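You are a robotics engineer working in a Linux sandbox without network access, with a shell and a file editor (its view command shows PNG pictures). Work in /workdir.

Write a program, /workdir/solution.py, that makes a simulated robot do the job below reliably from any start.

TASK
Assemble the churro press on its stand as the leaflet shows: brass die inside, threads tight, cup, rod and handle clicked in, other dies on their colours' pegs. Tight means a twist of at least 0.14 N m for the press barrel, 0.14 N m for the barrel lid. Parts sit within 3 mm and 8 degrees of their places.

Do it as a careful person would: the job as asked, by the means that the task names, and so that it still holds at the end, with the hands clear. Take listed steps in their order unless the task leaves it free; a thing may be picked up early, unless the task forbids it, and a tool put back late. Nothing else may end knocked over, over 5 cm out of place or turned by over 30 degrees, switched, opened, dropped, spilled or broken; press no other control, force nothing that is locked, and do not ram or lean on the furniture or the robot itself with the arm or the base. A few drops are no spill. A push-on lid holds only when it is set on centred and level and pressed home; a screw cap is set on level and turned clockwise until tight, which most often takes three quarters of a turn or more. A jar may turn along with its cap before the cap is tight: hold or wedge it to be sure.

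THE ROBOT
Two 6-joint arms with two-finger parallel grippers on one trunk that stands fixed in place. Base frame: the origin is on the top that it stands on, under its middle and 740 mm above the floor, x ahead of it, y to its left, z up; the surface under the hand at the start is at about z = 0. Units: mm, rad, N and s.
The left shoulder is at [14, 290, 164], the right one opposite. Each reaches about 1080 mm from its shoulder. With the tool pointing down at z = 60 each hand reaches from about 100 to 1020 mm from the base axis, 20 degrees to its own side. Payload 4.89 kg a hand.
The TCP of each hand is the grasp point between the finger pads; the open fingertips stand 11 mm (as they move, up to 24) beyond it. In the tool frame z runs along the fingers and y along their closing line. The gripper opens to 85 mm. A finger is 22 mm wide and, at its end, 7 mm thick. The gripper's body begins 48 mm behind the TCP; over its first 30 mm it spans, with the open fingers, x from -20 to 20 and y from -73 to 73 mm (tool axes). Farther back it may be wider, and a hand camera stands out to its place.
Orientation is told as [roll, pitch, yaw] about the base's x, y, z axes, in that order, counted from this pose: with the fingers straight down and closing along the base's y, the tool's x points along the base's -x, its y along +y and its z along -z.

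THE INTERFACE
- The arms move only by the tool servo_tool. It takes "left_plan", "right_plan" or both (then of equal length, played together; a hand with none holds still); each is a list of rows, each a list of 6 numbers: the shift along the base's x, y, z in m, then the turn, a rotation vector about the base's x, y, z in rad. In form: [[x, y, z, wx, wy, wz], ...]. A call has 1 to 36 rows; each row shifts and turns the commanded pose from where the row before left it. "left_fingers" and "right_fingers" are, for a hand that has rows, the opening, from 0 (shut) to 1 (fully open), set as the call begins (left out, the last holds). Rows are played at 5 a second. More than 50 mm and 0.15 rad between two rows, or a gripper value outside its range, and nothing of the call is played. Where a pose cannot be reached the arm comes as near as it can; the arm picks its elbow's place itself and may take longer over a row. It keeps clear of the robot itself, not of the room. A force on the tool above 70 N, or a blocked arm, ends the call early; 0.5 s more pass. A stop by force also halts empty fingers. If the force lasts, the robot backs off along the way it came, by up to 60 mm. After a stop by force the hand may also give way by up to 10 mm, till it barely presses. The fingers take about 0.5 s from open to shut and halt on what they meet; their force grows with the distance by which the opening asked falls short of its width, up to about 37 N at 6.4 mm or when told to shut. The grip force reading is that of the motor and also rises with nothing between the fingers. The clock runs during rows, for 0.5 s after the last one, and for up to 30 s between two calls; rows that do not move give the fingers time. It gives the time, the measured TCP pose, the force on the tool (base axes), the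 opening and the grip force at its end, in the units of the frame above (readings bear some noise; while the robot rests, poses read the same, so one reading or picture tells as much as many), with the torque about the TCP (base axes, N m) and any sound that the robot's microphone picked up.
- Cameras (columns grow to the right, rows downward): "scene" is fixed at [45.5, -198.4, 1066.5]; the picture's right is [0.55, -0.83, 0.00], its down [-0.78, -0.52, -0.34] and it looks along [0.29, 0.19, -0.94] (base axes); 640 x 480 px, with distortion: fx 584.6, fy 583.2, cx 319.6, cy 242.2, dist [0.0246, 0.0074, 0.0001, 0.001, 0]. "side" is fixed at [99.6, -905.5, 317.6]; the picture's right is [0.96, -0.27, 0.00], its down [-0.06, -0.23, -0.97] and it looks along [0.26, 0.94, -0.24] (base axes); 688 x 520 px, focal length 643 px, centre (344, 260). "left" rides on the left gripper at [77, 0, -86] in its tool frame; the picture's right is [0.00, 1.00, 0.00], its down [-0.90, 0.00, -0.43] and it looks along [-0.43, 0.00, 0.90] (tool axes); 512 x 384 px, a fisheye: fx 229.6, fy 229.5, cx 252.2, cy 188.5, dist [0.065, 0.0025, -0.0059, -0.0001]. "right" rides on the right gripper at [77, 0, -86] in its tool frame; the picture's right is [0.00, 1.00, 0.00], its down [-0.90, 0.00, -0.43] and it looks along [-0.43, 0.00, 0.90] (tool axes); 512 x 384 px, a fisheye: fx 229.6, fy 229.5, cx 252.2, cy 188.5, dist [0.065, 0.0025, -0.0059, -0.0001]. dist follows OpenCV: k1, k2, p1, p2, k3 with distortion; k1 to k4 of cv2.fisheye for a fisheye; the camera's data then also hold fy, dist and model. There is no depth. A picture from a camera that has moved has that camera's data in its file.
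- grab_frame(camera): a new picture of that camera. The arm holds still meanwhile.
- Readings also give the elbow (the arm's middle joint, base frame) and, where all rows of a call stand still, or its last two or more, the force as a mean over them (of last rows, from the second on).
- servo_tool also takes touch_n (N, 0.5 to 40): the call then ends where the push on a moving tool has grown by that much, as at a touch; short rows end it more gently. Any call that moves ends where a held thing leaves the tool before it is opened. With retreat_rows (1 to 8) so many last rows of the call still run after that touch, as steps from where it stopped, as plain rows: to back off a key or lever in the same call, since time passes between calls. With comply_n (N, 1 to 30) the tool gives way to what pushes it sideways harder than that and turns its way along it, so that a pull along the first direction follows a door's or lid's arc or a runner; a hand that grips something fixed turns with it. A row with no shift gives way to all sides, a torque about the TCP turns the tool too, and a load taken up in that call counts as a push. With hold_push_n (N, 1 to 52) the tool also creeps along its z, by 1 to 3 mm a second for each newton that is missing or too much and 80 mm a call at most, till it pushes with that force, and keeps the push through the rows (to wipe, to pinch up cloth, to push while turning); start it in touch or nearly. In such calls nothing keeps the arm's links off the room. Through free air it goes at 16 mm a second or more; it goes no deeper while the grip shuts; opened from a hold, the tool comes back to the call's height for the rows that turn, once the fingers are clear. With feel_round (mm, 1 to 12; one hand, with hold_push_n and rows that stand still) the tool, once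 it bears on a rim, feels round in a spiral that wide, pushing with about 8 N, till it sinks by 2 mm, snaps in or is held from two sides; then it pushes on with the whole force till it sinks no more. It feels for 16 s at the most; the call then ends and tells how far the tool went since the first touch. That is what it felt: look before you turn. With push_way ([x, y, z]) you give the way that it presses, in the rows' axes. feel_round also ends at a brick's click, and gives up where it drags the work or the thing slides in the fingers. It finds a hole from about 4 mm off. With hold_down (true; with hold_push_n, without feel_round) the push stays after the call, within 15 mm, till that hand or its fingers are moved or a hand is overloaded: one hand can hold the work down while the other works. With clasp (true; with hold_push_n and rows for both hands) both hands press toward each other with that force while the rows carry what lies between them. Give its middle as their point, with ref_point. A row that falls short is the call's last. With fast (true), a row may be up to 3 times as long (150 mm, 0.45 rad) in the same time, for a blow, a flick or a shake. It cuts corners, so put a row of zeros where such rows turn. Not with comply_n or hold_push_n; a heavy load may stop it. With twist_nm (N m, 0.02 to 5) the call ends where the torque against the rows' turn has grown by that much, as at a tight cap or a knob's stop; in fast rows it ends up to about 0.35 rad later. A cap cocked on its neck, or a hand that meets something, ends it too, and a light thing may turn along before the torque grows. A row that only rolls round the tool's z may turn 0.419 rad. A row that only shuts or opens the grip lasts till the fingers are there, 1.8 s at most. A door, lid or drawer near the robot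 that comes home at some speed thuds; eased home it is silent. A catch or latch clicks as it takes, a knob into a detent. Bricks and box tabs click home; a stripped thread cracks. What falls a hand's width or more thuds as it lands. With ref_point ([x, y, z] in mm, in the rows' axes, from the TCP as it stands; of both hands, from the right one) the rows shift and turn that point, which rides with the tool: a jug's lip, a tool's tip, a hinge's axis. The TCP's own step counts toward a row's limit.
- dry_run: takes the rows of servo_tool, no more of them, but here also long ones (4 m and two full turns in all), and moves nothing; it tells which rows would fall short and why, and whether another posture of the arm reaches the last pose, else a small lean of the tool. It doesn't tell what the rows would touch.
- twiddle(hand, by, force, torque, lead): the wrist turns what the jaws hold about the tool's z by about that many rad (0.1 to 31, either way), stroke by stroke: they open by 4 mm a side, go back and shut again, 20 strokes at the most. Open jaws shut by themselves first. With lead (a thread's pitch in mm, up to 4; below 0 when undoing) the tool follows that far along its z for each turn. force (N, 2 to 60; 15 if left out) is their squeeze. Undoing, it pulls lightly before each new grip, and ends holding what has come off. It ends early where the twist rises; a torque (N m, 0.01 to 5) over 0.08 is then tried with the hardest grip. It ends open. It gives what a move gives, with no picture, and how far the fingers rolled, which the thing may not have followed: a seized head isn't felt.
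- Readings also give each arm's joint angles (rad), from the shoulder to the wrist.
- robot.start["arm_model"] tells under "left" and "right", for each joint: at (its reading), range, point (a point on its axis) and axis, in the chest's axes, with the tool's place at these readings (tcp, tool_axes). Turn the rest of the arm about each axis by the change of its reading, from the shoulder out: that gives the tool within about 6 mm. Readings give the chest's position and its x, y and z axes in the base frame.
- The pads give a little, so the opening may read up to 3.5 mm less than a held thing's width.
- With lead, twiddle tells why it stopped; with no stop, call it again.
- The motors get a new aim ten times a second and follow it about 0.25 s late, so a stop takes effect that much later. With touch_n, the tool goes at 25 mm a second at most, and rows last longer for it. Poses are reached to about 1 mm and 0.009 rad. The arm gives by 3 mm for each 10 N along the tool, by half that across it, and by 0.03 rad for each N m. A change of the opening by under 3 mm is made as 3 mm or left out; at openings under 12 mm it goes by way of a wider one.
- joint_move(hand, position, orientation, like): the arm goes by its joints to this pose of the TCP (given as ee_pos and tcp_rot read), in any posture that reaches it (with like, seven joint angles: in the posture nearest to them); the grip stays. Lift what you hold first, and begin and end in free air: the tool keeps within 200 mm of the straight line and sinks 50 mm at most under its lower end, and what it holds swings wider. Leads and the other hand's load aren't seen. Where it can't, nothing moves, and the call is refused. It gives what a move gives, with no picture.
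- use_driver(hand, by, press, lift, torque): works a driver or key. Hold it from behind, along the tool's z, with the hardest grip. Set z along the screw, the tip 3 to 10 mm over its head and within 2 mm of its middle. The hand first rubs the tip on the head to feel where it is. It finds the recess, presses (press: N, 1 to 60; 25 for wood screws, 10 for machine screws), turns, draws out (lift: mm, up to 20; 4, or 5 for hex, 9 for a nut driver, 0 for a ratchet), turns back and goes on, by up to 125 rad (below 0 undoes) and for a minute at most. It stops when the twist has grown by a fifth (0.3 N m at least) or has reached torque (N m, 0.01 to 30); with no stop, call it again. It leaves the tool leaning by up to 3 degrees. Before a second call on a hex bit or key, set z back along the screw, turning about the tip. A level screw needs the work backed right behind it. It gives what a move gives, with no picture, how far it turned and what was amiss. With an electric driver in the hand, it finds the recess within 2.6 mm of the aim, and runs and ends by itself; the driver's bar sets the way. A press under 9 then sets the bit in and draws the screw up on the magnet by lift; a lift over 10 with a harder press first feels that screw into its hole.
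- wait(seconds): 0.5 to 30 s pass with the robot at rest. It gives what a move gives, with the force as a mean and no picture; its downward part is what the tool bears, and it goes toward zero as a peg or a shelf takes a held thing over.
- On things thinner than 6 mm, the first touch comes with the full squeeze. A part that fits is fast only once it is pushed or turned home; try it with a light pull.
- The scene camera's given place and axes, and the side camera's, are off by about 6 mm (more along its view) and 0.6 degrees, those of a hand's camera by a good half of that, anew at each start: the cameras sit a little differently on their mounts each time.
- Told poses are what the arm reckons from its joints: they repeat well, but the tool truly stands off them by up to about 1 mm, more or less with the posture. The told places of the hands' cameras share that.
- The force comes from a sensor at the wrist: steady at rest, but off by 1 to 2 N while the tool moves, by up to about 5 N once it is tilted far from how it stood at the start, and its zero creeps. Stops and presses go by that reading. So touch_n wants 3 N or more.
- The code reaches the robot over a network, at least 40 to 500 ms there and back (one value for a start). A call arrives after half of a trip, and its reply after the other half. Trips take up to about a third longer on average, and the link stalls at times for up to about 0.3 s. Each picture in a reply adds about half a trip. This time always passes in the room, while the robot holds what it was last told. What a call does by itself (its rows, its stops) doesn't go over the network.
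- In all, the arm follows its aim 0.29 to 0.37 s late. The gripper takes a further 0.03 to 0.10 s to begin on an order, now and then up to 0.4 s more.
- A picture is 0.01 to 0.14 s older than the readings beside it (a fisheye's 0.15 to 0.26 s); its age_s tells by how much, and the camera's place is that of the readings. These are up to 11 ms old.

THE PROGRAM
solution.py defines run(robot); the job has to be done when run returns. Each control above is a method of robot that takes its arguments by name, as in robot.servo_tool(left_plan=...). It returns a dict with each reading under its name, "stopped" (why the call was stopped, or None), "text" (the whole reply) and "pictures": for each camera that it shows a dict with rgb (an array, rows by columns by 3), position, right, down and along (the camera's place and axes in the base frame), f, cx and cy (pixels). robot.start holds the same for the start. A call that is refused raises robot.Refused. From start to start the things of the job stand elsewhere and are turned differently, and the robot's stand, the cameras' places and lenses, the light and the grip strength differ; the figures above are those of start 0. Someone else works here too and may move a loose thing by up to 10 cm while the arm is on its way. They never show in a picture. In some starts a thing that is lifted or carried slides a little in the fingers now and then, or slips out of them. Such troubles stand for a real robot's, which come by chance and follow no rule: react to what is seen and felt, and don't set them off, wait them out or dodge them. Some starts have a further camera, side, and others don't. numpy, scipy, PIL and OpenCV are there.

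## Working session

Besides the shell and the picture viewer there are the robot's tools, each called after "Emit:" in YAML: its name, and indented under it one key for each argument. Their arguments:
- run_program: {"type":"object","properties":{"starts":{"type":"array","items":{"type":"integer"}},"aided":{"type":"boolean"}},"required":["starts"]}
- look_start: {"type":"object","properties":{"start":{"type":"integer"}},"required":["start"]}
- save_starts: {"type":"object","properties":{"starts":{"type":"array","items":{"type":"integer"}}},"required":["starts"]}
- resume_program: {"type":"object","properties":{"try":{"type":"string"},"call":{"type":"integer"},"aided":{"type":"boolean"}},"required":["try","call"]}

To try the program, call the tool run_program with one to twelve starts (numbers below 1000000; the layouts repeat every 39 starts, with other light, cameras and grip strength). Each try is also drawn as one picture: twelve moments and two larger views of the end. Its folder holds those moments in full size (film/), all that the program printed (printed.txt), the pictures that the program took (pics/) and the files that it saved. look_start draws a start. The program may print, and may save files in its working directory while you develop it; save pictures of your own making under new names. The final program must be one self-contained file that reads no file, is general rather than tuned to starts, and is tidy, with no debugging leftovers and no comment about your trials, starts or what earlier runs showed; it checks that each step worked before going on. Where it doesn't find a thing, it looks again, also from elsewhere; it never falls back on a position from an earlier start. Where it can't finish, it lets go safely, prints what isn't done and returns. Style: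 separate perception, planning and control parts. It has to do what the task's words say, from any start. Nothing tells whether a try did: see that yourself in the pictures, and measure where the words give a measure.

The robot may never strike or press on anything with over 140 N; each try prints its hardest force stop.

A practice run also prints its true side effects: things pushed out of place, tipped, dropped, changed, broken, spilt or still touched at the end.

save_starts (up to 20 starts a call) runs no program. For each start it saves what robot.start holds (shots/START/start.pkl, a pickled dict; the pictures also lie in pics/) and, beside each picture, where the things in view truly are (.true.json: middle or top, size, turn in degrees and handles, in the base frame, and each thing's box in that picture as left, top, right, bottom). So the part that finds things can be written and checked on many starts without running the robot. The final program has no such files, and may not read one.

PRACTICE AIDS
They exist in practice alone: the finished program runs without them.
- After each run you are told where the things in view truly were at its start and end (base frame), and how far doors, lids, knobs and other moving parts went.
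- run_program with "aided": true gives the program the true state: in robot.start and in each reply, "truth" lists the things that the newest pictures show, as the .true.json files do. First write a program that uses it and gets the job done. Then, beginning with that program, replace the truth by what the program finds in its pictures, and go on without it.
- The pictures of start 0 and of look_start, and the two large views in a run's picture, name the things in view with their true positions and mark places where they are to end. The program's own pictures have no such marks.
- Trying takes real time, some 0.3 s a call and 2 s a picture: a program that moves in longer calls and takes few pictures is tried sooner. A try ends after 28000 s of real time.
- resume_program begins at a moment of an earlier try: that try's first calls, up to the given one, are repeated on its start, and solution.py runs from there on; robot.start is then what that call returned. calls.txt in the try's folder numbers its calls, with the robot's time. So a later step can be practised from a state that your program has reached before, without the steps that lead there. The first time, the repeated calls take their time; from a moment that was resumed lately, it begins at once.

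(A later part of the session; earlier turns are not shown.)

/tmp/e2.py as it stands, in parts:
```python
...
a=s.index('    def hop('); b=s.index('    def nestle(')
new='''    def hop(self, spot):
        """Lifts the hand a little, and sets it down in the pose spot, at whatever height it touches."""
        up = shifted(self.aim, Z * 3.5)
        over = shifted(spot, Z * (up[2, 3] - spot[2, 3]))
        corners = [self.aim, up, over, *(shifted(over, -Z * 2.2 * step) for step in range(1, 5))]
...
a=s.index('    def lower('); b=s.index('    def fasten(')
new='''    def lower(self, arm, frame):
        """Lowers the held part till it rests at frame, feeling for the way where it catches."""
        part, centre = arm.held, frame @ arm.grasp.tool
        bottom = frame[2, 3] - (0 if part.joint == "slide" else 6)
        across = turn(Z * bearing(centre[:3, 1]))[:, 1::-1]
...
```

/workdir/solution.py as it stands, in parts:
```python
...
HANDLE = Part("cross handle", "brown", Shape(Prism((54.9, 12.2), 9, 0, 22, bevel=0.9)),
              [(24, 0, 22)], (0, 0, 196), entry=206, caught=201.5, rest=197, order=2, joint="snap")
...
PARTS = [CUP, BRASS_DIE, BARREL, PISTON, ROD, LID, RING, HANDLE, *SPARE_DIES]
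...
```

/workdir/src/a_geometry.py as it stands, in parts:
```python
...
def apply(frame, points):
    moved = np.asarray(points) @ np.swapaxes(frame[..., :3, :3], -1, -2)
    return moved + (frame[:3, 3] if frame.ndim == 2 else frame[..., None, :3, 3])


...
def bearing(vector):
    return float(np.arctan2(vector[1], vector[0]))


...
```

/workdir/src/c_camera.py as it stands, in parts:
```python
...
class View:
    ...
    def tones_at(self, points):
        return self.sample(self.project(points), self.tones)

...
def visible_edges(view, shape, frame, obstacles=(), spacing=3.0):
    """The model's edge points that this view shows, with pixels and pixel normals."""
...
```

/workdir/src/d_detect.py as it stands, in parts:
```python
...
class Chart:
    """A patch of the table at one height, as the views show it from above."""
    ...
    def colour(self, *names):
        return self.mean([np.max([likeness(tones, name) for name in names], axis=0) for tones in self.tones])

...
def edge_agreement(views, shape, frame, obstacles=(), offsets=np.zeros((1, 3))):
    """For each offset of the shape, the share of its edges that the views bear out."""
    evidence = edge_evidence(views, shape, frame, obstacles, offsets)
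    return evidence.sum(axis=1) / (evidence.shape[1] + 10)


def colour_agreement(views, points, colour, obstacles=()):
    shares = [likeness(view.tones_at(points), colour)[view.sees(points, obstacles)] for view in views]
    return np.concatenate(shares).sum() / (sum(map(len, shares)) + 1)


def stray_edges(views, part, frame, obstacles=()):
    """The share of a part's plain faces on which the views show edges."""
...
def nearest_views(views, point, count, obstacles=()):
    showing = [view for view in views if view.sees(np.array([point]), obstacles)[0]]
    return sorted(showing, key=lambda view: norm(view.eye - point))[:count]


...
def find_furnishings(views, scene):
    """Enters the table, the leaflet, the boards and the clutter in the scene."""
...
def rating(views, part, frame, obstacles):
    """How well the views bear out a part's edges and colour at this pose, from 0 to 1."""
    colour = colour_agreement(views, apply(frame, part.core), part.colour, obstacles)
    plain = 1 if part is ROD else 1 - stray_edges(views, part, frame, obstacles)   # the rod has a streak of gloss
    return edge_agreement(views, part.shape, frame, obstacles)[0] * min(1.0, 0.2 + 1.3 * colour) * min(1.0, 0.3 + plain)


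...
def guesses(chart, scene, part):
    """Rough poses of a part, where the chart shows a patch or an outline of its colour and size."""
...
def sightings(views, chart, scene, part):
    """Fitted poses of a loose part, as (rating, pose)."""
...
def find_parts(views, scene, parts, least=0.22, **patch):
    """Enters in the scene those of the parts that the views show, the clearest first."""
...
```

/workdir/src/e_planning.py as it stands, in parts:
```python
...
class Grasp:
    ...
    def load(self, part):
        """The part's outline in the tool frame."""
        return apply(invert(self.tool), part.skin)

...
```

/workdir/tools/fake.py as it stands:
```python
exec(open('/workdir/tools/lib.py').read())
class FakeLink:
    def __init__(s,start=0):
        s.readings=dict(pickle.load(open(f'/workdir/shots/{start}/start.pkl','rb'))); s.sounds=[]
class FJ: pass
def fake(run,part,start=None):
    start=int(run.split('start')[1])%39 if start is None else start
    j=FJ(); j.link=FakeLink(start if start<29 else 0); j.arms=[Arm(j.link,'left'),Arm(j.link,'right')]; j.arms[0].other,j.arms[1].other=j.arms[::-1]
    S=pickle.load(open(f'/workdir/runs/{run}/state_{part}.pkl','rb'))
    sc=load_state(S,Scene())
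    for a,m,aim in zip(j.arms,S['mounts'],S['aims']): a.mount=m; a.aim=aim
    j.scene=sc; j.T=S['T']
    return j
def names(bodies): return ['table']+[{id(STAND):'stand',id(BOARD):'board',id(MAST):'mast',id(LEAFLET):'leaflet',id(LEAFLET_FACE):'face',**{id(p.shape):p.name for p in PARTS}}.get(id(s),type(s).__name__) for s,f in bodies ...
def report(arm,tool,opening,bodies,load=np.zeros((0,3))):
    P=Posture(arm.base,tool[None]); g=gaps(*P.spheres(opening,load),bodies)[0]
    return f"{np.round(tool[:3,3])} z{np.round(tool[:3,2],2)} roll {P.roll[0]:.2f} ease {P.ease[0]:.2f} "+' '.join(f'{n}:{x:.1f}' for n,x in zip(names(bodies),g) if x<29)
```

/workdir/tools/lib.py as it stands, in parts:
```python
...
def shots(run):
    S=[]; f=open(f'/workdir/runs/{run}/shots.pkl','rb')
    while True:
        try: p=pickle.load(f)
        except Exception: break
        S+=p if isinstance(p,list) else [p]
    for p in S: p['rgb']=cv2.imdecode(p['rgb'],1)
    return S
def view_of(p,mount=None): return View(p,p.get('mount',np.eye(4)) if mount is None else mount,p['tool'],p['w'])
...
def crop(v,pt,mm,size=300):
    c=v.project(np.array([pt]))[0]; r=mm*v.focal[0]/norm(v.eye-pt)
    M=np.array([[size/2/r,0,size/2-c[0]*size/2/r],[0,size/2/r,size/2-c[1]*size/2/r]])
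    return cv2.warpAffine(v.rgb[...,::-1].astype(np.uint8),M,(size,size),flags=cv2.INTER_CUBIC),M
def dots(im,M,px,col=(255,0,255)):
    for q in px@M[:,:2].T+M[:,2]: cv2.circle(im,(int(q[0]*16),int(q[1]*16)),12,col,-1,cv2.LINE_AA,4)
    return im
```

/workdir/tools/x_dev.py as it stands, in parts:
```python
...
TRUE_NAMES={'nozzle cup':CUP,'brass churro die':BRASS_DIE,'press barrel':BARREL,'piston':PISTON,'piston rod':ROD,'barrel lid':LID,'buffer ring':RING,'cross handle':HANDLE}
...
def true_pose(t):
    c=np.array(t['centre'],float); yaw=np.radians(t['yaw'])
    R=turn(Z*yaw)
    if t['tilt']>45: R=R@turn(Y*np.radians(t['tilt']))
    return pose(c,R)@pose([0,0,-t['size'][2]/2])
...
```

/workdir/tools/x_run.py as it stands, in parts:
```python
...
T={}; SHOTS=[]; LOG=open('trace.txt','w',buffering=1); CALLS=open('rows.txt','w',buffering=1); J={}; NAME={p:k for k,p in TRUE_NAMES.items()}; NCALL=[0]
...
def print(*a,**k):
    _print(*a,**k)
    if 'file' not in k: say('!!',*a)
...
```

```bash
cd /workdir; cat src/h_job.py; cat tools/xb.sh tools/x_run.py tools/x_dev.py tools/x_drop.py
```

```text
# ============================================================================
# The job
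# ============================================================================

ATTEMPTS, PATIENCE = 12, 1200.0   # for each part; s
THREAD_PITCH, LEAST_TURN, TIGHT = 3.0, 7.0, 0.32   # mm, rad, N m
# For the parts that click in: the opening and the height on the part at which the fingertips press on it.
PRESSING = {CUP: (16, 24), ROD: (0, 135), HANDLE: (0, 22)}


class Assembler:
    """Takes each part in turn to its seat, and mends what goes wrong on the way."""

    def __init__(self, robot):
        self.link, self.scene = Link(robot), Scene()
        self.arms = [Arm(self.link, "left"), Arm(self.link, "right")]
        self.arms[0].other, self.arms[1].other = self.arms[::-1]
        self.watcher = Watcher(self.arms, self.scene)
        self.done, self.failed_grips, self.misses, self.clicks_due = set(), [], 0, 0
        self.turned = {part: 0.0 for part in PARTS}

    def holder(self):
        return next((arm for arm in self.arms if arm.held), None)

    def mount(self, part):
        """Gets a part onto its seat and fastens it; tells whether that worked."""
        self.misses, self.clicks_due, began = 0, self.link.clicks + 1, self.link.readings["clock"]
        for _ in range(ATTEMPTS):
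            try:
                if part not in self.scene.mounted:
                    self.set_on(self.holder() or self.fetch(part))
                if part not in self.done:
                    self.fasten(part)
                return True
            except Trouble as trouble:
                print(f"{part.name}: {trouble}")
                self.note_losses()
            if self.link.readings["clock"] > began + PATIENCE:
                break
        return False

    def note_losses(self):
        """Takes note of a part that has slipped out of the fingers."""
        arm = self.holder()
        if arm:
            arm.play([STILL] * 4)
            if arm.is_empty:
                self.scene.fallen[arm.held] = shifted(arm.load, Z * (20 - apply(arm.load, arm.held.shape.middle)[2]))
                self.scene.tumbled.add(arm.held)
                arm.held = None

    def unmount(self, part):
        """Takes note that a part is not on its seat after all."""
        self.scene.loose[part] = self.scene.fallen[part] = self.scene.stand @ pose(self.scene.mounted.pop(part))
        self.scene.tumbled.add(part)
        self.done.discard(part)
        self.turned[part] = 0.0

    def fetch(self, part):
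        """Picks a part up in a grasp that suits its seat, if need be after resting it elsewhere."""
        for _ in range(4):
            self.watcher.locate(part)
            goal, picks = plan_fetch(self.scene, self.arms, part)
            arm = self.pick(part, goal, picks)
            if goal.is_seat:
                return arm
            self.put_down(arm, goal)
        raise Trouble("it cannot be turned the right way up")

    def has_failed(self, tool):
        return any(is_near(tool, other, 15, 0.4) for other in self.failed_grips)

    def pick(self, part, goal, picks):
        scene, tried = self.scene, []
        for arm, grasp in sorted(picks, key=lambda pick: self.has_failed(scene.loose[part] @ pick[1].tool)):
            target = scene.loose[part] @ grasp.tool
            if len(tried) > 10 or any(other is arm and difference(target, tool)[1] < 0.3 for other, tool in tried):
                continue
            tried.append((arm, target))
            if can_carry(scene, arm, part, grasp, goal):
                self.watcher.park(arm.other)
                arm.set_opening(grasp.approach_opening)
                if self.watcher.go(arm, backed(target, APPROACH), then=[target]):
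                    break
        else:
            self.watcher.doubt(part, scene.loose[part])
            raise Trouble("there is no way to grip it")
        if not self.watcher.confirm(arm, part):
            self.failed_grips.append(target)
            raise Trouble("it has moved")
        target = scene.loose[part] @ grasp.tool
        self.grip(arm, target, grasp.width, grasp.approach_opening)
        del scene.loose[part]
        scene.witnesses = []
        off = invert(target) @ arm.tool
        arm.held = part
        arm.grasp = Grasp(grasp.tool @ pose(off[:3, 3] * (1, 0, 1), turn(turn_vector(off[:3, :3]) * Y)), grasp.width)
        arm.move(shifted(arm.aim, Z * 30), pace=6, rest=1)
        arm.load_views, view = [], arm.photograph()
        if part is CUP:
            self.watcher.check_foot(arm, view)
        return arm

    def grip(self, arm, target, width, opening):
        """Feels the way in to target and closes the fingers there."""
        arm.settle(backed(target, 35), target[:3, 2])
        arm.tare()
        if arm.touch(target, force=5, pace=3.5):
            arm.give_way()
        if difference(arm.tool, target)[0] < 3.5:
            arm.set_opening(0)
            if arm.spans(width):
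                return
            arm.set_opening(opening)
        arm.move(backed(target, APPROACH))
        self.failed_grips.append(target)
        raise Trouble("the fingers did not close on it")

    def hover(self, arm, goal_of):
        """Brings the held part right over its goal, going by what the camera shows there."""
        part = arm.held
        for _ in range(4):
            goal = goal_of()
            for frame in plan_places(self.scene, arm, arm.grasp, goal, part)[:6]:
                tool = frame @ arm.grasp.tool
                if self.watcher.go(arm, shifted(tool, Z * goal.rise), then=[tool]):
                    break
            else:
                return None
            if goal.is_seat and part.oblong:
                arm.move(arm.aim @ pose(30 * Y), pace=12, rest=2)   # it would hide its seat
            view = arm.photograph()
            self.watcher.check_hold(arm, view)
            if goal.is_seat:
                self.watcher.check_press(arm, view)
            frame = goal_of().frame @ invert(goal.frame) @ frame
            if is_near(tool, frame @ arm.grasp.tool, 5, 0.05):
                arm.settle(shifted(frame @ arm.grasp.tool, Z * (goal.rise - HOVER / 2)), -Z)
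                return frame
        raise Trouble("it does not stay in place over its goal")

    def let_go(self, arm, width):
        arm.give_way(least=2.5)
        arm.held = None
        for play in (9, 4):   # the fingers may be wedged against something beside the part
            arm.set_opening(width + play)
            arm.tare()
            if not arm.touch(backed(arm.aim, 12), force=8, pace=5):
                break
            arm.give_way()
        arm.move(backed(arm.aim, APPROACH - 12), rest=2)

    def put_down(self, arm, goal=None):
        """Rests the held part on a free place."""
        part = arm.held
        for goal in itertools.chain([goal] if goal else [], resting_goals(self.scene, part, arm.aim[:3, 3], spots=5)):
            frame = self.hover(arm, lambda: goal)
            if frame is not None:
                arm.tare()
                arm.touch(shifted(frame @ arm.grasp.tool, -Z * 8))
                self.scene.loose[part] = arm.load
                if frame[2, 2] < 0.5 and part is not BARREL:
                    self.scene.tumbled.add(part)
                self.let_go(arm, arm.grasp.width)
                return
        raise Trouble("there is no place to put it down")

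    def set_on(self, arm):
        """Lowers the held part onto its seat, pushes it home if it snaps in, and lets go."""
        part, scene = arm.held, self.scene
        frame = self.hover(arm, lambda: seat_goal(scene, part))
        if frame is None:
            self.put_down(arm)
            raise Trouble("it has to be gripped in another way")
        above = arm.aim
        if not self.lower(arm, frame):
            arm.move(shifted(arm.aim, Z * (above[2, 3] - arm.aim[2, 3])), pace=6)
            self.misses += 1
            if self.misses % 2 == 0:
                self.put_down(arm)
            raise Trouble("it does not go onto its seat")
        if part in (ROD, HANDLE):
            arm.push_home(self.clicks_due, limit=40, travel=9)
        scene.mounted[part] = np.append(part.seat[:2], part.rest if part.joint == "thread" else part.seat[2])
        if part.joint in ("loose", "slide") or part.joint == "snap" and self.link.clicks >= self.clicks_due:
            self.done.add(part)
        self.let_go(arm, arm.grasp.width)
        if part.joint == "loose" and not self.watcher.is_seated([arm.photograph()], part):
            if not self.watcher.is_seated(self.watcher.close_views(part, part.shape, frame), part):
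                self.unmount(part)
                raise Trouble("it does not sit on its seat")

    def lower(self, arm, frame):
        """Lowers the held part till it rests at frame, feeling for the way where it catches."""
        part, centre = arm.held, frame @ arm.grasp.tool
        bottom = frame[2, 3] - (0 if part.joint == "slide" else 6)
        across = turn(Z * bearing(centre[:3, 1]))[:, 1::-1]

        def sink():
            arm.touch(shifted(arm.aim, Z * (bottom - arm.load[2, 3])))

        def twist(angle):
            arm.twist_about(arm.load[:3, 3], angle, 0.02, 0.15)

        searches = [partial(arm.hop, shifted(centre, across @ offset)) for offset in search_pattern(min(8 + 12 * self.misses, 32))]
        if part is CUP:
            searches[4:4] = [partial(arm.hop, centre), *(partial(twist, angle) for angle in (-0.2, 0.4, 0.55, -1.5))]
        arm.tare()
        for search in [sink, *searches]:
            height = arm.load[2, 3]
            search()
            if search is not sink and arm.load[2, 3] < height - 4:
                sink()
            if arm.load[2, 3] > min(part.caught, part.rest + 2):
                arm.nestle(bottom)
            if arm.is_empty:
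                raise Trouble("it slipped out of the fingers")
            if arm.load[2, 3] < part.caught:
                return True
        return False

    def fasten(self, part):
        if part.joint == "thread":
            self.screw(part)
        elif not self.press(part):
            self.misses += 1
            if self.misses % 2 == 0:
                self.unmount(part)
            raise Trouble("it does not click in")
        self.done.add(part)

    def secure(self):
        """Presses on the handle, and so on all the click joints below it, if one was heard to come out."""
        self.clicks_due = len(PRESSING)
        for _ in range(2):
            if HANDLE in self.done and self.link.clicks < self.clicks_due:
                self.press(HANDLE)

    def press(self, part):
        """Presses on a part with the fingertips, and tells whether the clicks that are due were heard."""
        opening, height = PRESSING[part]
        top = part.seat + Z * height
        point = apply(self.scene.stand, top)
        for arm, tool in plan_pressing(self.scene, self.arms, point, opening)[:6]:
            self.watcher.park(arm.other)
            arm.set_opening(opening)
            if self.watcher.go(arm, backed(tool, 35), then=[tool]):
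                break
        else:
            raise Trouble("there is no way to press it in")
        self.watcher.check_press(arm, arm.photograph())
        tool = shifted(tool, apply(self.scene.stand, top) - point)
        arm.settle(backed(tool, 14), -Z)
        arm.tare()
        arm.touch(backed(tool, -5))
        arm.push_home(self.clicks_due, limit=50, travel=6)
        arm.move(backed(tool, APPROACH), pace=10)
        return self.link.clicks >= self.clicks_due

    def screw(self, part):
        """Turns a part that has been set on, stroke by stroke, till it is tight."""
        scene, width = self.scene, part.bands[0][0]
        for stroke, arm, tool in plan_screwing(scene, self.arms, part):
            self.watcher.park(arm.other)
            arm.set_opening(width + 14)
            if self.watcher.go(arm, backed(tool, APPROACH), then=[tool]):
                break
        else:
            raise Trouble("there is no way to turn it")
        stand = scene.stand
        self.watcher.check_press(arm, arm.photograph())
        tool = shifted(tool, scene.stand[:3, 3] - stand[:3, 3])
        self.grip(arm, tool, width, width + 14)
        for _ in range(int(28 / stroke) + 1):
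            arm.give_way(least=2, axes=(1, 1, 0))
            roll = arm.roll
            tight = arm.twist_about(arm.aim[:3, 3], -stroke, 0.14, 0.2) and arm.tighten(TIGHT)
            if tight and self.turned[part] + roll - arm.roll < LEAST_TURN:
                arm.twist_about(arm.aim[:3, 3], roll - arm.roll, 0.14, 0.7)   # it is cocked on its thread
                tight = False
            self.turned[part] += roll - arm.roll
            if tight:
                self.let_go(arm, width)
                scene.mounted[part] = part.seat
                return
            arm.give_way(least=2)
            arm.set_opening(width + 10)
            sunk = min(THREAD_PITCH * self.turned[part] / (2 * np.pi), part.rest - part.seat[2])
            start = pose(np.append(arm.aim[:2, 3], tool[2, 3] - sunk), tool[:3, :3])
            arm.follow(line(arm.base, arm.aim, start)[1:], pace=10, rest=2)
            arm.tare()
            arm.set_opening(0)
        self.let_go(arm, width)
        self.unmount(part)
        raise Trouble("its thread does not take")

    def finish(self):
        """Leaves the hands empty and clear of the work."""
        for arm in self.arms:
            try:
                if arm.held:
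                    self.put_down(arm)
                self.watcher.park(arm)
            except Trouble as trouble:
                print(trouble)


def run(robot):
    job = Assembler(robot)
    try:
        job.watcher.survey()
        for part in PARTS[:-len(SPARE_DIES)]:
            if not job.mount(part):
                break
        job.secure()
        for part in SPARE_DIES:
            if job.holder():
                job.put_down(job.holder())
            job.mount(part)
    except Trouble as trouble:
        print(trouble)
    job.finish()
    missing = [part.name for part in PARTS if part not in job.done]
    if HANDLE in job.done and job.link.clicks < len(PRESSING):
        missing.append("a click that came undone")
    print("Not done: " + ", ".join(missing) if missing else "The churro press is assembled.")
#!/bin/bash
# builds a traced program: all of src, the dev helpers, then the arguments as lines
cd /workdir; cat src/*.py tools/x_dev.py tools/x_run.py > solution.py; for l in "$@"; do echo "$l" >> solution.py; done; python3 -m py_compile solution.py

# ---- tracing (development only)
import sys, os, traceback
T={}; SHOTS=[]; LOG=open('trace.txt','w',buffering=1); CALLS=open('rows.txt','w',buffering=1); J={}; NAME={p:k for k,p in TRUE_NAMES.items()}; NCALL=[0]
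def say(*a):
    print(f"{NCALL[0]:4d} {J['job'].link.readings['clock']:6.0f}" if 'job' in J else '',*a,file=LOG)
_print=print
def print(*a,**k):
    _print(*a,**k)
    if 'file' not in k: say('!!',*a)
def take_truth(L):
    for t in L or ():
        k=true_key(t); held=[a.held for a in J['job'].arms] if 'job' in J else []
        if k in T and 'size' in t and norm(np.subtract(t['centre'],T[k]['centre']))>4 and J.get('part') is not TRUE_NAMES.get(k,0): say('MOVED',k,T[k]['centre'],t['centre'])
        T[k]=t
_call=Link.call
def call(self,control,**a):
    NCALL[0]+=1
    r=_call(self,control,**a); take_truth(r.get('truth'))
    if control=='servo_tool':
        s='left' if 'left_plan' in a else 'right'; R=self.readings
        _print(NCALL[0],R['clock'],s[0],len(a[s+'_plan']),{k:v for k,v in a.items() if 'plan' not in k} or '',R[s+'_ee_pos'],R[s+'_tcp_rot'],'F',R[s+'_contact_force'],'T',R[s+'_wrist_torque'],'w',R[s+'_grip_width'],(r['stopped'] or '')[:90],r.get('heard') or '',r['text'][-160:].replace('\n',' ') if 'feel_round' in a else '',file=CALLS)
        if r.get('heard'): say('   heard',r['heard'])
    elif control=='dry_run' and 'fall short' in r['text']: say('   dry:',r['text'][:200].replace('\n',' '))
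    return r
Link.call=call
def photograph(self):
    r=self.link.call('grab_frame',camera=self.side); p=dict(r['pictures'][self.side]); sc=J['job'].scene
    p.update(tool=self.tool,w=self.opening,side=self.side,tag=sys._getframe(1).f_code.co_name,part=getattr(J.get('part'),'name',None),truth=dict(T),mount=self.mount,call=NCALL[0],
             held=self.held and self.held.name,grasp=self.held and self.grasp.tool,stand=sc.stand,mounted={k.name:v for k,v in sc.mounted.items()},loose={k.name:v for k,v in sc.loose.items()})
    p['rgb']=cv2.imencode('.png',p['rgb'],[cv2.IMWRITE_PNG_COMPRESSION,1])[1]
    with open('shots.pkl','ab') as f: pickle.dump(p,f)
    return View(r['pictures'][self.side],self.mount,self.tool,self.opening)
Arm.photograph=photograph
def after(owner,name,fn):
    g=owner if isinstance(owner,dict) else None
    f=g[name] if g else getattr(owner,name)
    def w(*a,**k):
        t=time.process_time(); r=f(*a,**k)
        try: s=fn(r,*a,**k)
        except Exception as e: s='trace error '+repr(e)
        if s is not None: say(name,s,f'[{time.process_time()-t:.0f}s]' if time.process_time()-t>3 else '')
        return r
    if g: g[name]=w
    else: setattr(owner,name,w)
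def terr(part,F):
    if NAME[part] not in T: return ''
    t=T[NAME[part]]; d=apply(F,part.shape.middle)-t['centre']
    s=f"d{np.round(d,1)} tilt {np.degrees(np.arccos(np.clip(F[2,2],-1,1))):.1f}/{t['tilt']}"
    if part.order: s+=f" yaw {np.degrees(wrap(bearing(F[:3,0])-np.radians(t['yaw']),2*np.pi/part.order)):.1f}"
    return s
def serr(F):
    if 'marble stand' not in T: return ''
    t=T['marble stand']; return f"d{np.round(F[:2,3]-t['centre'][:2],1)} yaw {np.degrees(wrap(bearing(F[:3,0])-np.radians(t['yaw']))):.1f}"
def seat_off(part):
    if NAME[part] not in T: return ''
    t=T[NAME[part]]; return f"true off {np.round(np.subtract(t['centre'],apply(true_pose(T['marble stand']),part.seat+part.shape.middle)),1)} tilt {t['tilt']}"
def st(a): return f"{a.side} F{np.round(a.force,1)} tw {a.twist:.2f} w {a.opening:.1f}"+(f" foot {a.load[2,3]:.1f}" if a.held else '')
G=globals()
after(Watcher,'survey',lambda r,w: serr(w.scene.stand)+f' boards {len(w.scene.boards)} fix {len(w.scene.fixtures)} | '+' | '.join(f"{short(p)} {w.scene.ratings[p]:.2f} {err(p,w.scene.loose[p],T[NAME[p]]) if NAME[p] in T else ''}" if p in w.scene.loose else short(p)+' NONE' for p in PARTS))
after(Watcher,'search',lambda r,w,shift=0: ' | '.join(f"{short(p)} {w.scene.ratings[p]:.2f} {err(p,w.scene.loose[p],T[NAME[p]]) if NAME[p] in T else ''}" for p in w.scene.loose))
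after(Watcher,'missed',lambda r,*a: [p.name for p in r] or None)
after(Watcher,'locate',lambda r,w,p: f"{p.name} {w.scene.ratings[p]:.2f} at {np.round(w.scene.loose[p][:3,3])} {terr(p,w.scene.loose[p])}")
after(Watcher,'confirm',lambda r,w,a,p: f"{r} {a.side} {terr(p,w.scene.loose[p])}")
after(G,'plan_fetch',lambda r,sc,arms,p: f"seat {r[0].is_seat} n {len(r[1])}"+(f" {r[1][0][0].side} w {r[1][0][1].width} lean {np.degrees(lean(sc.loose[p]@r[1][0][1].tool)):.0f}/{np.degrees(lean(r[0].frame@r[1][0][1].tool)):.0f} tcp {np.round(r[1][0][1].tool[:3,3],1)}" if r[1] else ''))
after(G,'find_held',lambda r,v,p,e: f"plan {terr(p,e)}"+(f" SLID {np.round(apply(invert(v.tool),apply(r,p.shape.middle))-apply(invert(v.tool),apply(e,p.shape.middle)),1)} rot {np.degrees(difference(r,e)[1]):.1f} fit {terr(p,r)}" if r is not e else ''))
after(Watcher,'check_foot',lambda r,w,a,v: terr(CUP,a.load))
after(G,'can_carry',lambda r,sc,a,*b: None if r else a.side+' False')
after(Watcher,'check_press',lambda r,w,a,v: serr(w.scene.stand))
after(Watcher,'is_seated',lambda r,w,v,p: f"{r} {seat_off(p)}")
after(Watcher,'doubt',lambda r,w,p,f: p.name)
after(Watcher,'inspect',lambda r,w,p,f: None if r else 'False '+(f'{w.scene.ratings[p]:.2f} '+terr(p,w.scene.loose[p]) if p in w.scene.loose else ''))
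after(Arm,'hop',lambda r,a,spot: f"{np.round(spot[:2,3],1)} {st(a)}")
after(Arm,'nestle',lambda r,a,b: f"{np.round(a.tool[:2,3],1)} {st(a)}")
after(Assembler,'hover',lambda r,j,a,g: f"{r is not None} lean {np.degrees(lean(a.tool)):.0f} {seat_off(a.held)}")
after(Assembler,'grip',lambda r,j,a,t,w,o: st(a)+f" off {np.round(a.tool[:3,3]-t[:3,3],1)}")
after(Assembler,'put_down',lambda r,*a: 'done')
after(Assembler,'screw',lambda r,j,p: seat_off(p))
after(Assembler,'press',lambda r,j,p: f'{r} {p.name} '+seat_off(p))
after(Arm,'touch',lambda r,a,*b,**k: f"{r} {st(a)}" if r or a.held else None)
after(Arm,'push_home',lambda r,a,*b,**k: f"{a.link.clicks} {st(a)}")
after(Arm,'twist_about',lambda r,a,p,ang,*b,**k: f"{r} {ang:.2f} roll {a.roll:.2f} z {a.tool[2,3]:.1f} {st(a)}")
after(Arm,'tighten',lambda r,a,*b,**k: f"{r} roll {a.roll:.2f} {st(a)}")
after(Arm,'travel',lambda r,a,goal,*b,**k: None if r else f"no route {a.side} {np.round(a.aim[:3,3])} -> {np.round(goal[:3,3])}")
_init=Assembler.__init__
def init(self,robot): _init(self,robot); J['job']=self; take_truth(robot.start.get('truth'))
Assembler.__init__=init
def dump_state(job):
    sc=job.scene; n=lambda d:{k.name:v for k,v in d.items()}
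    pickle.dump(dict(call=NCALL[0],holders=[f for _,f in sc.holders],stand=sc.stand,boards=sc.boards,leaflet=sc.fixtures[1][1] if len(sc.fixtures)>1 else None,areas=[vars(sc.clutter[0][0]),vars(sc.beyond)],loose=n(sc.loose),mounted=n(sc.mounted),tumbled=[p.name for p in sc.tumbled],done=[p.name for p in job.done],mounts=[a.mount for a in job.arms],aims=[a.aim for a in job.arms],T=T),open(f"state_{short(J['part'])}.pkl",'wb'))
_mount=Assembler.mount
def mount(self,part):
    if part in self.done and RESUME: return True
    J['part']=part; dump_state(self); say('=====',part.name,f'cpu {time.process_time():.0f}'); r=_mount(self,part)
    if part.name==os.environ.get('STOP',STOP): raise Trouble('stop for today')
    return r
Assembler.mount=mount
STOP=RESUME=None
_survey=Watcher.survey
def survey(self):
    if not RESUME: return _survey(self)
    load_state(pickle.load(open(RESUME,'rb')),self.scene,J['job'])
Watcher.survey=survey

_routes=Router.routes
def routes(self):
    t=time.process_time()
    for legs in _routes(self):
        if time.process_time()-t>0.5 or self.care<1: say('   route',sys._getframe(1).f_code.co_name,'care',self.care,f'{time.process_time()-t:.1f}s',[np.round(l[-1][:3,3]).astype(int).tolist() for l in legs])
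        yield legs
Router.routes=routes

# ---- development helpers (never part of the final program)
import pickle, time
np.set_printoptions(precision=2,suppress=True,linewidth=200)
TRUE_NAMES={'nozzle cup':CUP,'brass churro die':BRASS_DIE,'press barrel':BARREL,'piston':PISTON,'piston rod':ROD,'barrel lid':LID,'buffer ring':RING,'cross handle':HANDLE}
TRUE_NAMES.update({f'{p.colour} churro die':p for p in SPARE_DIES})
def true_key(t): return t['name']+(str(int(t['size'][2])) if 'board' in t['name'] else '')
def true_pose(t):
    c=np.array(t['centre'],float); yaw=np.radians(t['yaw'])
    R=turn(Z*yaw)
    if t['tilt']>45: R=R@turn(Y*np.radians(t['tilt']))
    return pose(c,R)@pose([0,0,-t['size'][2]/2])
def true_scene(T,scene=None):
    scene=scene or Scene(); scene.boards=[]; scene.fixtures=[(MAST,pose())]; scene.clutter=[]
    for k,t in T.items():
        if 'size' not in t: continue
        P=true_pose(t)
        if k in TRUE_NAMES: scene.loose[TRUE_NAMES[k]]=P
        elif 'board' in k: scene.boards.append(P)
        elif 'stand' in k: scene.stand=P
        elif 'leaflet' in k:
            F=P@spin(np.pi/2)@pose([-96.5,0,0]); scene.fixtures+=[(LEAFLET,F),(LEAFLET_FACE,F@LEAFLET_SLOPE)]
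        elif 'basin' in k: scene.clutter.append((Shape(Prism((145,110),10,0,115)),P))
    return scene
def short(part): return part.name.split()[0 if 'die' in part.name else -1]
def err(part,F,t):
    c=apply(F,part.shape.middle); tilt=np.degrees(np.arccos(np.clip(F[2,2],-1,1)))
    s=f"{norm((c-t['centre'])[:2]):.1f}/{c[2]-t['centre'][2]:.1f}/t{tilt-t['tilt']:.0f}"
    return s
BY={p.name:p for p in PARTS}
def load_state(S,sc,job=None):
    sc.stand,sc.boards=S['stand'],S['boards']; sc.fixtures=[(MAST,pose())]+([(LEAFLET,S['leaflet']),(LEAFLET_FACE,S['leaflet']@LEAFLET_SLOPE)] if S['leaflet'] is not None else [])
    A=[Area.__new__(Area) for _ in range(2)]
    for a,v in zip(A,S['areas']): a.__dict__.update(v)
    sc.holders=[(HOLDER,f) for f in S.get('holders',[])]
    sc.clutter,sc.beyond=[(A[0],pose())],A[1]
    sc.loose={BY[k]:v for k,v in S['loose'].items()}; sc.mounted={BY[k]:v for k,v in S['mounted'].items()}; sc.tumbled={BY[k] for k in S['tumbled']}
    if job:
        job.done={BY[k] for k in S['done']}; job.link.clicks=len(job.done&set(PRESSING)); T.update(S['T']); NCALL[0]=S['call']
        for a,m,aim in zip(job.arms,S['mounts'],S['aims']): a.mount=m; a.aim=aim
    return sc

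# ---- practice only: lets parts fall on their way to get pictures of tumbled parts
_follow=Arm.follow
def follow(self,tools,pace,rest=0):
    if self.held and J.get('budget') is not None:
        tools=np.array(tools); P=np.vstack([self.aim[:3,3],tools[:,:3,3]]); run=np.cumsum(np.linalg.norm(np.diff(P,axis=0),axis=1))
        if run[-1]>J['budget']:
            k=int(np.searchsorted(run,J['budget'])); J['budget']=None
            _follow(self,tools[:k+1],pace,2); say('DROP',self.held.name,np.round(self.load[:3,3]))
            self.play([STILL]*5,**{self.side+'_fingers':min((self.grasp.width+5)/85,1)}); self.set_opening(0)
            raise Trouble('let fall')
        J['budget']-=run[-1]
    _follow(self,tools,pace,rest)
Arm.follow=follow
def drop_run(robot):
    job=Assembler(robot); W=job.watcher; sc=job.scene; W.survey(); rng=np.random.default_rng(int(abs(sc.stand[0,3])*100))
    J['part']=CUP; dump_state(job); dropped=[]
    for part in (CUP,BARREL,PISTON,ROD,LID,RING,HANDLE):
        J['part']=part
        try:
            if part is BARREL or norm(apply(sc.loose[part],part.shape.middle)-T[NAME[part]]['centre'])>2.2: W.locate(part)
            goal,picks=plan_fetch(sc,job.arms,part); arm=job.pick(part,goal,picks)
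            frame=plan_places(sc,arm,arm.grasp,goal,part)[0]; over=shifted(frame@arm.grasp.tool,Z*goal.rise)
            J['budget']=rng.uniform(0.05,0.95)*norm(over[:3,3]-arm.aim[:3,3]); W.go(arm,over); arm.move(shifted(arm.aim,Z*J['budget']+Z))
        except Exception as e:
            say('..',part.name,e); J['budget']=None
            if job.holder():
                arm=job.holder(); job.note_losses(); arm.move(shifted(arm.aim,Z*60)); robot.wait(seconds=4); arm.photograph(); job.link.call('grab_frame',camera='scene')
                t=T[NAME[part]]; say('LANDED',part.name,t['centre'],'yaw',t['yaw'],'tilt',t['tilt'],'moved',round(norm((sc.fallen[part][:3,3]-t['centre'])[:2])))
                sc.loose[part]=true_pose(t); dropped.append(part)
    for part in dropped: del sc.loose[part]
    J['part']=HANDLE; dump_state(job); W.search(); found=dict(sc.loose)
    for part in dropped: sc.loose[part]=true_pose(T[NAME[part]])
    for part in dropped:
        J['part']=part; t=T[NAME[part]]; say('FINAL',part.name,t['centre'],'yaw',t['yaw'],'tilt',t['tilt'],terr(part,found[part]) if part in found else 'NONE')
        if t['centre'][2]>0: W.close_views(part,part.shape,sc.loose[part])
    job.finish()
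```

```bash
cd /workdir; cat tools/t30.py tools/lib.py tools/sub.py; cat tools/tr.sh; head -c 1500 runs/022_start7/trace.txt
```

```text
exec(open('/workdir/tools/fake.py').read())
NAME={p:k for k,p in TRUE_NAMES.items()}
for run in sys.argv[1:]:
    S=shots(run)[:8]; j=fake(run,'cup'); m={a.side:a.mount for a in j.arms}
    V=[view_of(p,m[p['side']]) for p in S]; sc=j.scene; sc.loose={}
    t=time.process_time(); find_furnishings(V,sc); find_parts(V,sc,PARTS)
    print(run[4:],f'{time.process_time()-t:.0f}s b{len(sc.boards)} f{len(sc.fixtures)}',' | '.join((f"{short(p)} {sc.ratings[p]:.2f} "+(err(p,sc.loose[p],j.T[NAME[p]]) if NAME[p] in j.T and norm(apply(sc.loose[p],p.shape.middle)-j.T[NAME[p]]['centre'])>2.5 else '')) if p in sc.loose else short(p)+' NONE' for p in PARTS),flush=True)
import sys,glob,pickle,os
sys.path.insert(0,'/workdir/tools')
for _f in sorted(glob.glob('/workdir/src/*.py')):
    exec(compile(open(_f).read(),_f,'exec'))
from mont import mont
np.set_printoptions(precision=2,suppress=True,linewidth=200)
def overlay(view,items,zoom=3,pad=12,obstacles=()):
    P=[visible_edges(view,s,f,obstacles,spacing=3)[1] for s,f in items]
    allp=np.vstack(P)
    if not len(allp): return np.zeros((50,50,3),np.uint8)
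    lo=np.maximum(allp.min(0)-pad,0).astype(int); hi=(allp.max(0)+pad).astype(int)
    im=view.rgb[lo[1]:hi[1],lo[0]:hi[0],::-1].astype(np.uint8)
    if zoom>20: zoom=zoom/max(im.shape[:2])
    im=cv2.resize(im,None,fx=zoom,fy=zoom,interpolation=cv2.INTER_CUBIC)
    for k,p in enumerate(P):
        for q in p:
            c=((q-lo+.5)*zoom-.5)*16
            cv2.circle(im,(int(c[0]),int(c[1])),14,[(255,0,255),(0,255,0),(255,255,0)][k%3],-1,cv2.LINE_AA,4)
    return im
def exact_score(views,shape,frame,obst=()):
    tot=0;n=0
    for v in views:
        pts,px,nr=visible_edges(v,shape,frame,obst,spacing=1.5)
        if not len(px): continue
        a=nr[:,::-1]*[1,-1]
        g=sum(v.sample(px+0.6*nr+k*a)-v.sample(px-0.6*nr+k*a) for k in(-1,0,1))/3
        s=np.linalg.norm(g,axis=1); tot+=np.sqrt(s).sum(); n+=len(s)
    return tot/max(n,1)
def fit_dims(views,make,dims,frame,free,spread=(1,1,1,.02,.02,1e-4),rounds=3,span=2.0,obst=()):
    for it in range(rounds):
        f0=frame
        f=Fit(views,make(**dims),lambda x: f0@pose(x[:3],turn(x[3:])),spread,[4,2,1.5] if it==0 else [1.5,1.5],obst); frame=f.pose
        for k in free:
            c=dims[k]+np.linspace(-1,1,17)*span/(it+1)
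            s=[exact_score(views,make(**{**dims,k:v}),frame,obst) for v in c]
            dims[k]=round(float(c[int(np.argmax(ndimage.gaussian_filter1d(s,1,mode='nearest')))]),2)
    print(dims,frame[:3,3],'support',round(f.support,2))
    return make(**dims),frame
exec(open('/workdir/tools/x_dev.py').read())
def shots(run):
    S=[]; f=open(f'/workdir/runs/{run}/shots.pkl','rb')
    while True:
        try: p=pickle.load(f)
        except Exception: break
        S+=p if isinstance(p,list) else [p]
    for p in S: p['rgb']=cv2.imdecode(p['rgb'],1)
    return S
def view_of(p,mount=None): return View(p,p.get('mount',np.eye(4)) if mount is None else mount,p['tool'],p['w'])
def scene_of(p,run):
    f=sorted(glob.glob(f'/workdir/runs/{run}/state_*.pkl'))[0]
    sc=load_state(pickle.load(open(f,'rb')),Scene())
    sc.stand=p['stand']; sc.loose={BY[k]:v for k,v in p['loose'].items()}; sc.mounted={BY[k]:v for k,v in p['mounted'].items()}; sc.tumbled=set()
    return sc
def crop(v,pt,mm,size=300):
    c=v.project(np.array([pt]))[0]; r=mm*v.focal[0]/norm(v.eye-pt)
    M=np.array([[size/2/r,0,size/2-c[0]*size/2/r],[0,size/2/r,size/2-c[1]*size/2/r]])
    return cv2.warpAffine(v.rgb[...,::-1].astype(np.uint8),M,(size,size),flags=cv2.INTER_CUBIC),M
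def dots(im,M,px,col=(255,0,255)):
    for q in px@M[:,:2].T+M[:,2]: cv2.circle(im,(int(q[0]*16),int(q[1]*16)),12,col,-1,cv2.LINE_AA,4)
    return im
def sub(f,a,b):
    f='/workdir/src/'+f if '/' not in f else f
    s=open(f).read(); assert s.count(a)==1,(f,a,s.count(a)); open(f,'w').write(s.replace(a,b))
#!/bin/bash
# compact trace
grep -v -E "confirm True|plan_fetch seat True n [1-9]|find_held plan [^S]*$|heard|twist_about False -[345]|is_seated True|grip (left|right)" /workdir/runs/$1/trace.txt | cut -c1-${2:-170}
  58     84 survey d[0.2 0.1] yaw 0.2 boards 2 fix 3 | cup 0.51 0.9/0.0/t0 | brass 0.60 1.4/0.0/t0 | barrel 0.52 1.7/0.8/t2 | piston 0.54 0.7/0.0/t0 | rod 0.32 1.2/-0.5/t0 | lid 0.77 0.9/-0.5/t0 | ring 0.60 1.2/0.0/t0 | handle 0.50 669.8/-8.0/t0 | black 0.61 0.6/0.0/t0 | blue 0.70 1.0/0.0/t0 | green 0.68 0.6/0.0/t0 | red 0.73 0.5/0.0/t0 [33s]
  58     84 ===== nozzle cup cpu 33
  65    108 locate nozzle cup 0.59 at [475. 347.   8.] d[-0.  -0.7  0. ] tilt 0.0/0 yaw 0.0 
  65    108 plan_fetch seat True n 87 left w 58 lean 0/0 tcp [ 0.  0. 32.] 
  69    115 confirm False left d[ 32.  -60.7   0. ] tilt 0.0/0 yaw -7.0 
  69    115 !! nozzle cup: it has moved
  78    127 missed ['nozzle cup'] 
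  84    136 locate nozzle cup 0.60 at [443. 408.   8.] d[0.4 0.1 0. ] tilt 0.0/0 yaw -7.0 
  84    136 plan_fetch seat True n 244 left w 58 lean 0/0 tcp [ 0.  0. 32.] 
  88    143 confirm True left d[-0.2  0.4  0. ] tilt 0.0/0 yaw -7.0 
  93    151 grip left F[-0.7 -0.3 -0.3] tw 0.01 w 58.0 off [ 0.3  0.2 -0.4] 
  95    154 check_foot d[-0.5 -0.4 -0.6] tilt 0.1/0 yaw 0.5 
 100    161 find_held plan d[ 0.2  0.3 -0.1] tilt 0.0/0 yaw 0.3 
 100    161 check_foot d[ 0.2  0.3 -0.1] tilt 0.0/0 yaw 0.3 
 100    161 check_press d[0.4 0.3] yaw 0.2 
 102    165 hover True lean 0 true off [ 1.  0. 16.] tilt 0 
 104    168 touch True left F[ 0.4 -0.4  1.4] tw 0.00 w 58.0 foot 20.2 
 111    176 check_press d[0.5 0.3] yaw 0.3 
 115    182 touch True left F[-0.3 -0.3  1.2] tw 0.01 w 15.6 
 124    194    hea
```

```bash
cd /workdir; grep -n -A25 "===== cross handle" runs/022_start7/trace.txt | cut -c1-260; cat > /tmp/h7.py <<'E'
exec(open('/workdir/tools/fake.py').read())
NAME={p:k for k,p in TRUE_NAMES.items()}
run='022_start7'
S=shots(run)[:8]; j=fake(run,'cup'); m={a.side:a.mount for a in j.arms}
V=[view_of(p,m[p['side']]) for p in S]; sc=j.scene; sc.loose={}
find_furnishings(V,sc); find_parts(V,sc,PARTS)
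F=sc.loose[HANDLE]; print(F[:3,3],j.T['cross handle'])
ims=[]
for c in (apply(F,HANDLE.shape.middle),np.array(j.T['cross handle']['centre'],float)):
    for v in nearest_views(V,c,3):
        im,M=crop(v,c,110); dots(im,M,visible_edges(v,HANDLE.shape,F)[1]); ims.append(im)
cv2.imwrite('/workdir/view/h7.png',np.vstack([np.hstack(ims[:3]),np.hstack((ims[3:]+[ims[0]*0]*3)[:3])]))
E
python3 /tmp/h7.py
```

```text
98: 424    724 ===== cross handle cpu 74
99- 463    770 search red 0.73 0.3/0.0/t0 | blue 0.71 0.7/0.0/t0 | green 0.67 0.5/0.0/t0 | black 0.64 0.6/0.0/t0 | handle 0.27 38.5/-8.0/t0 [10s]
100- 469    788 locate cross handle 0.36 at [ 233. -272.    8.] d[  0.8 -29.3   0. ] tilt 0.0/0 yaw -0.5 [12s]
101- 469    788 plan_fetch seat True n 22 right w 24 lean 10/10 tcp [ 3.1 -0.  28.4] [3s]
102- 473    797 confirm False right d[  0.8 -29.3   0. ] tilt 0.0/0 yaw -0.5 
103- 473    797 !! cross handle: it has moved
104- 486    815 locate cross handle 0.60 at [ 231. -243.    8.] d[-0.6 -0.3  0. ] tilt 0.0/0 yaw 0.1 
105- 486    815 plan_fetch seat True n 40 right w 24 lean 10/10 tcp [ 3.1 -0.  28.4] [3s]
106- 490    823 confirm True right d[-0.4 -0.3  0. ] tilt 0.0/0 yaw 0.1 
107- 495    832 grip right F[0.9 0.  1.1] tw -0.02 w 24.0 off [0.3 0.7 0.9] 
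108- 503    842 find_held plan d[-0.9 -0.6 -0.7] tilt 0.1/0 yaw -0.1 
109- 503    842 check_press d[-0.2 -1.6] yaw 0.1 
110- 505    846 hover True lean 10 true off [ 0. -1. 17.] tilt 0 
111- 507    849 touch True right F[0.9 0.4 1.2] tw -0.02 w 24.0 foot 197.0 
112- 512    856    heard snap
113- 512    856 push_home True right F[-0.1 -2.  12.2] tw 0.00 w 24.0 foot 196.2 
114- 517    863 ===== black die cpu 96
115- 526    877 locate black die 0.57 at [375. 337.   8.] d[-0.   0.1  0. ] tilt 0.0/0 
116- 526    877 plan_fetch seat True n 48 left w 40.3 lean 20/20 tcp [ 6.3 -3.6 26.8] 
117- 530    883 confirm True left d[0.5 0.3 0. ] tilt 0.0/0 
118- 535    891 grip left F[ 0.2 -0.3 -0.3] tw -0.01 w 40.8 off [-0.   0.2  0.8] 
119- 543    904 find_held plan d[-0.5  0.3 -0.6] tilt 0.2/0 
120- 543    904 check_press d[ 0.3 -0.9] yaw 0.1 
121- 545    906 hover True lean 20 true off [ 0.8 -1.  27. ] tilt 0 
122- 547    910 touch True left F[-1.  -0.1 -0.8] tw -0.03 w 40.8 foot 35.1 
123- 550    918 nestle [333.4 130.3] left F[-2.2 -0.1  6.2] tw 0.02 w 40.0 foot 19.2 
[701.98 235.2    0.  ] {'name': 'cross handle', 'centre': [232.0, -243.0, 19.0], 'size': [110.0, 24.0, 22.0], 'yaw': 93.0, 'tilt': 0, 'foot_top_z': [8.0, 30.0]}
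```

View /workdir/view/h7.png

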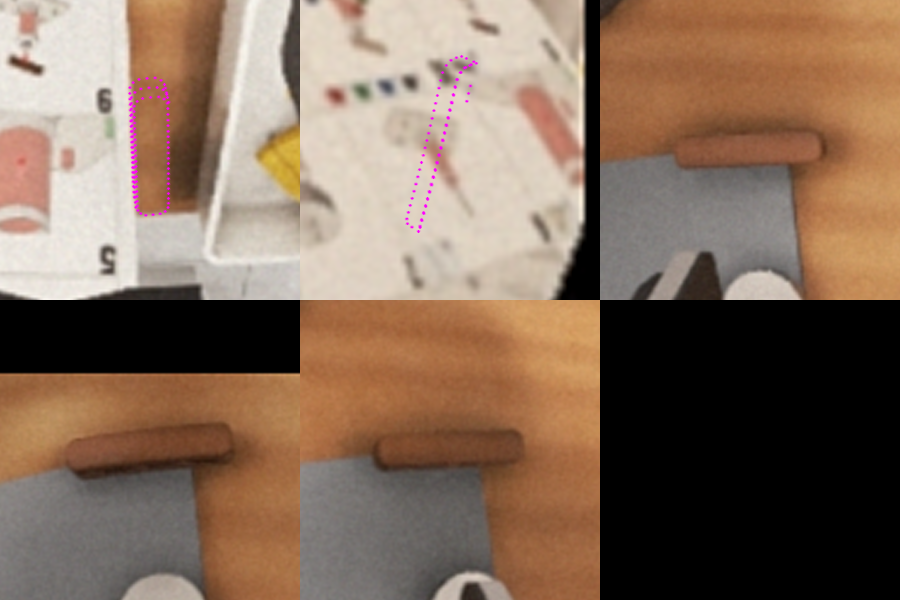

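```bash
cd /workdir; cat > /tmp/h7.py <<'E'
exec(open('/workdir/tools/fake.py').read())
NAME={p:k for k,p in TRUE_NAMES.items()}
run='022_start7'
S=shots(run)[:8]; j=fake(run,'cup'); m={a.side:a.mount for a in j.arms}
V=[view_of(p,m[p['side']]) for p in S]; sc=j.scene; sc.loose={}
find_furnishings(V,sc); find_parts(V,sc,PARTS)
del sc.loose[HANDLE]; sc.hints={}
ch=Chart(V,19,obstacles=sc.fixtures)
for g in guesses(ch,sc,HANDLE): print(np.round(g[:3,3]),round(np.degrees(bearing(g[:3,0]))),round(g[2,2],2))
for r,f in sightings(V,ch,sc,HANDLE): print(round(r,2),np.round(f[:3,3]))
F=true_pose(j.T['cross handle']); near=nearest_views(V,F[:3,3],3,sc.fixtures)
print(rating(near,HANDLE,F,[]),edge_agreement(near,HANDLE.shape,F),colour_agreement(near,apply(F,HANDLE.core),'brown'),stray_edges(near,HANDLE,F))
for v in near: print(np.median(v.tones_at(apply(F,HANDLE.core)),axis=0))
c=ch.colour('brown'); im=(np.dstack([c,np.abs(ch.edges),ch.colour('board')])*255).clip(0,255).astype(np.uint8)
cv2.imwrite('/workdir/view/h7.png',cv2.resize(im[::-1,::-1],None,fx=3,fy=3,interpolation=cv2.INTER_NEAREST))
import json
R=[]
for s in range(29):
    seen={}
    for f in glob.glob(f'/workdir/shots/{s}/pics/*.true.json'):
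        d=json.load(open(f)); d=d if isinstance(d,list) else d.get('things',d)
        for t in d:
            if t['name'] in TRUE_NAMES: seen[t['name']]=t['centre']
    R+=list(seen.values())
R=np.array(R); print(len(R),R.min(0),R.max(0),np.percentile(R[:,0],[1,5,95,99]))
E
python3 /tmp/h7.py
```

```text
[696. 240.   0.] 0 1.0
[20. 76.  0.] 0 1.0
[ 664. -280.    0.] 90 1.0
[ 232. -280.    8.] 84 1.0
[ 233. -280.    8.] 84 1.0
[ 232. -280.    0.] 84 1.0
[ 228. -244.    8.] 90 1.0
[ 233. -244.    6.] 90 0.9
[ 228. -244.    0.] 90 1.0
[696. 236.   0.] 6 1.0
[668. 236.   0.] 0 1.0
[ 132. -372.    0.] 124 1.0
0.61 [702. 235.   0.]
0.53 [ 231. -243.    8.]
0.43 [ 232. -243.   10.]
0.6 [703. 235.   0.]
0.53 [ 231. -243.    8.]
0.46 [ 231. -244.    7.]
0.46 [676. 233.   0.]
0.5192525261840503 [0.52] 0.9947867487258822 0.2519700992432304
[ 0.38 -0.23 -0.33]
[ 0.42 -0.3  -0.53]
[ 0.41 -0.32 -0.61]
348 [  44. -551.    7.] [571. 547.  76.] [ 90.11 188.4  491.6  530.  ]
```

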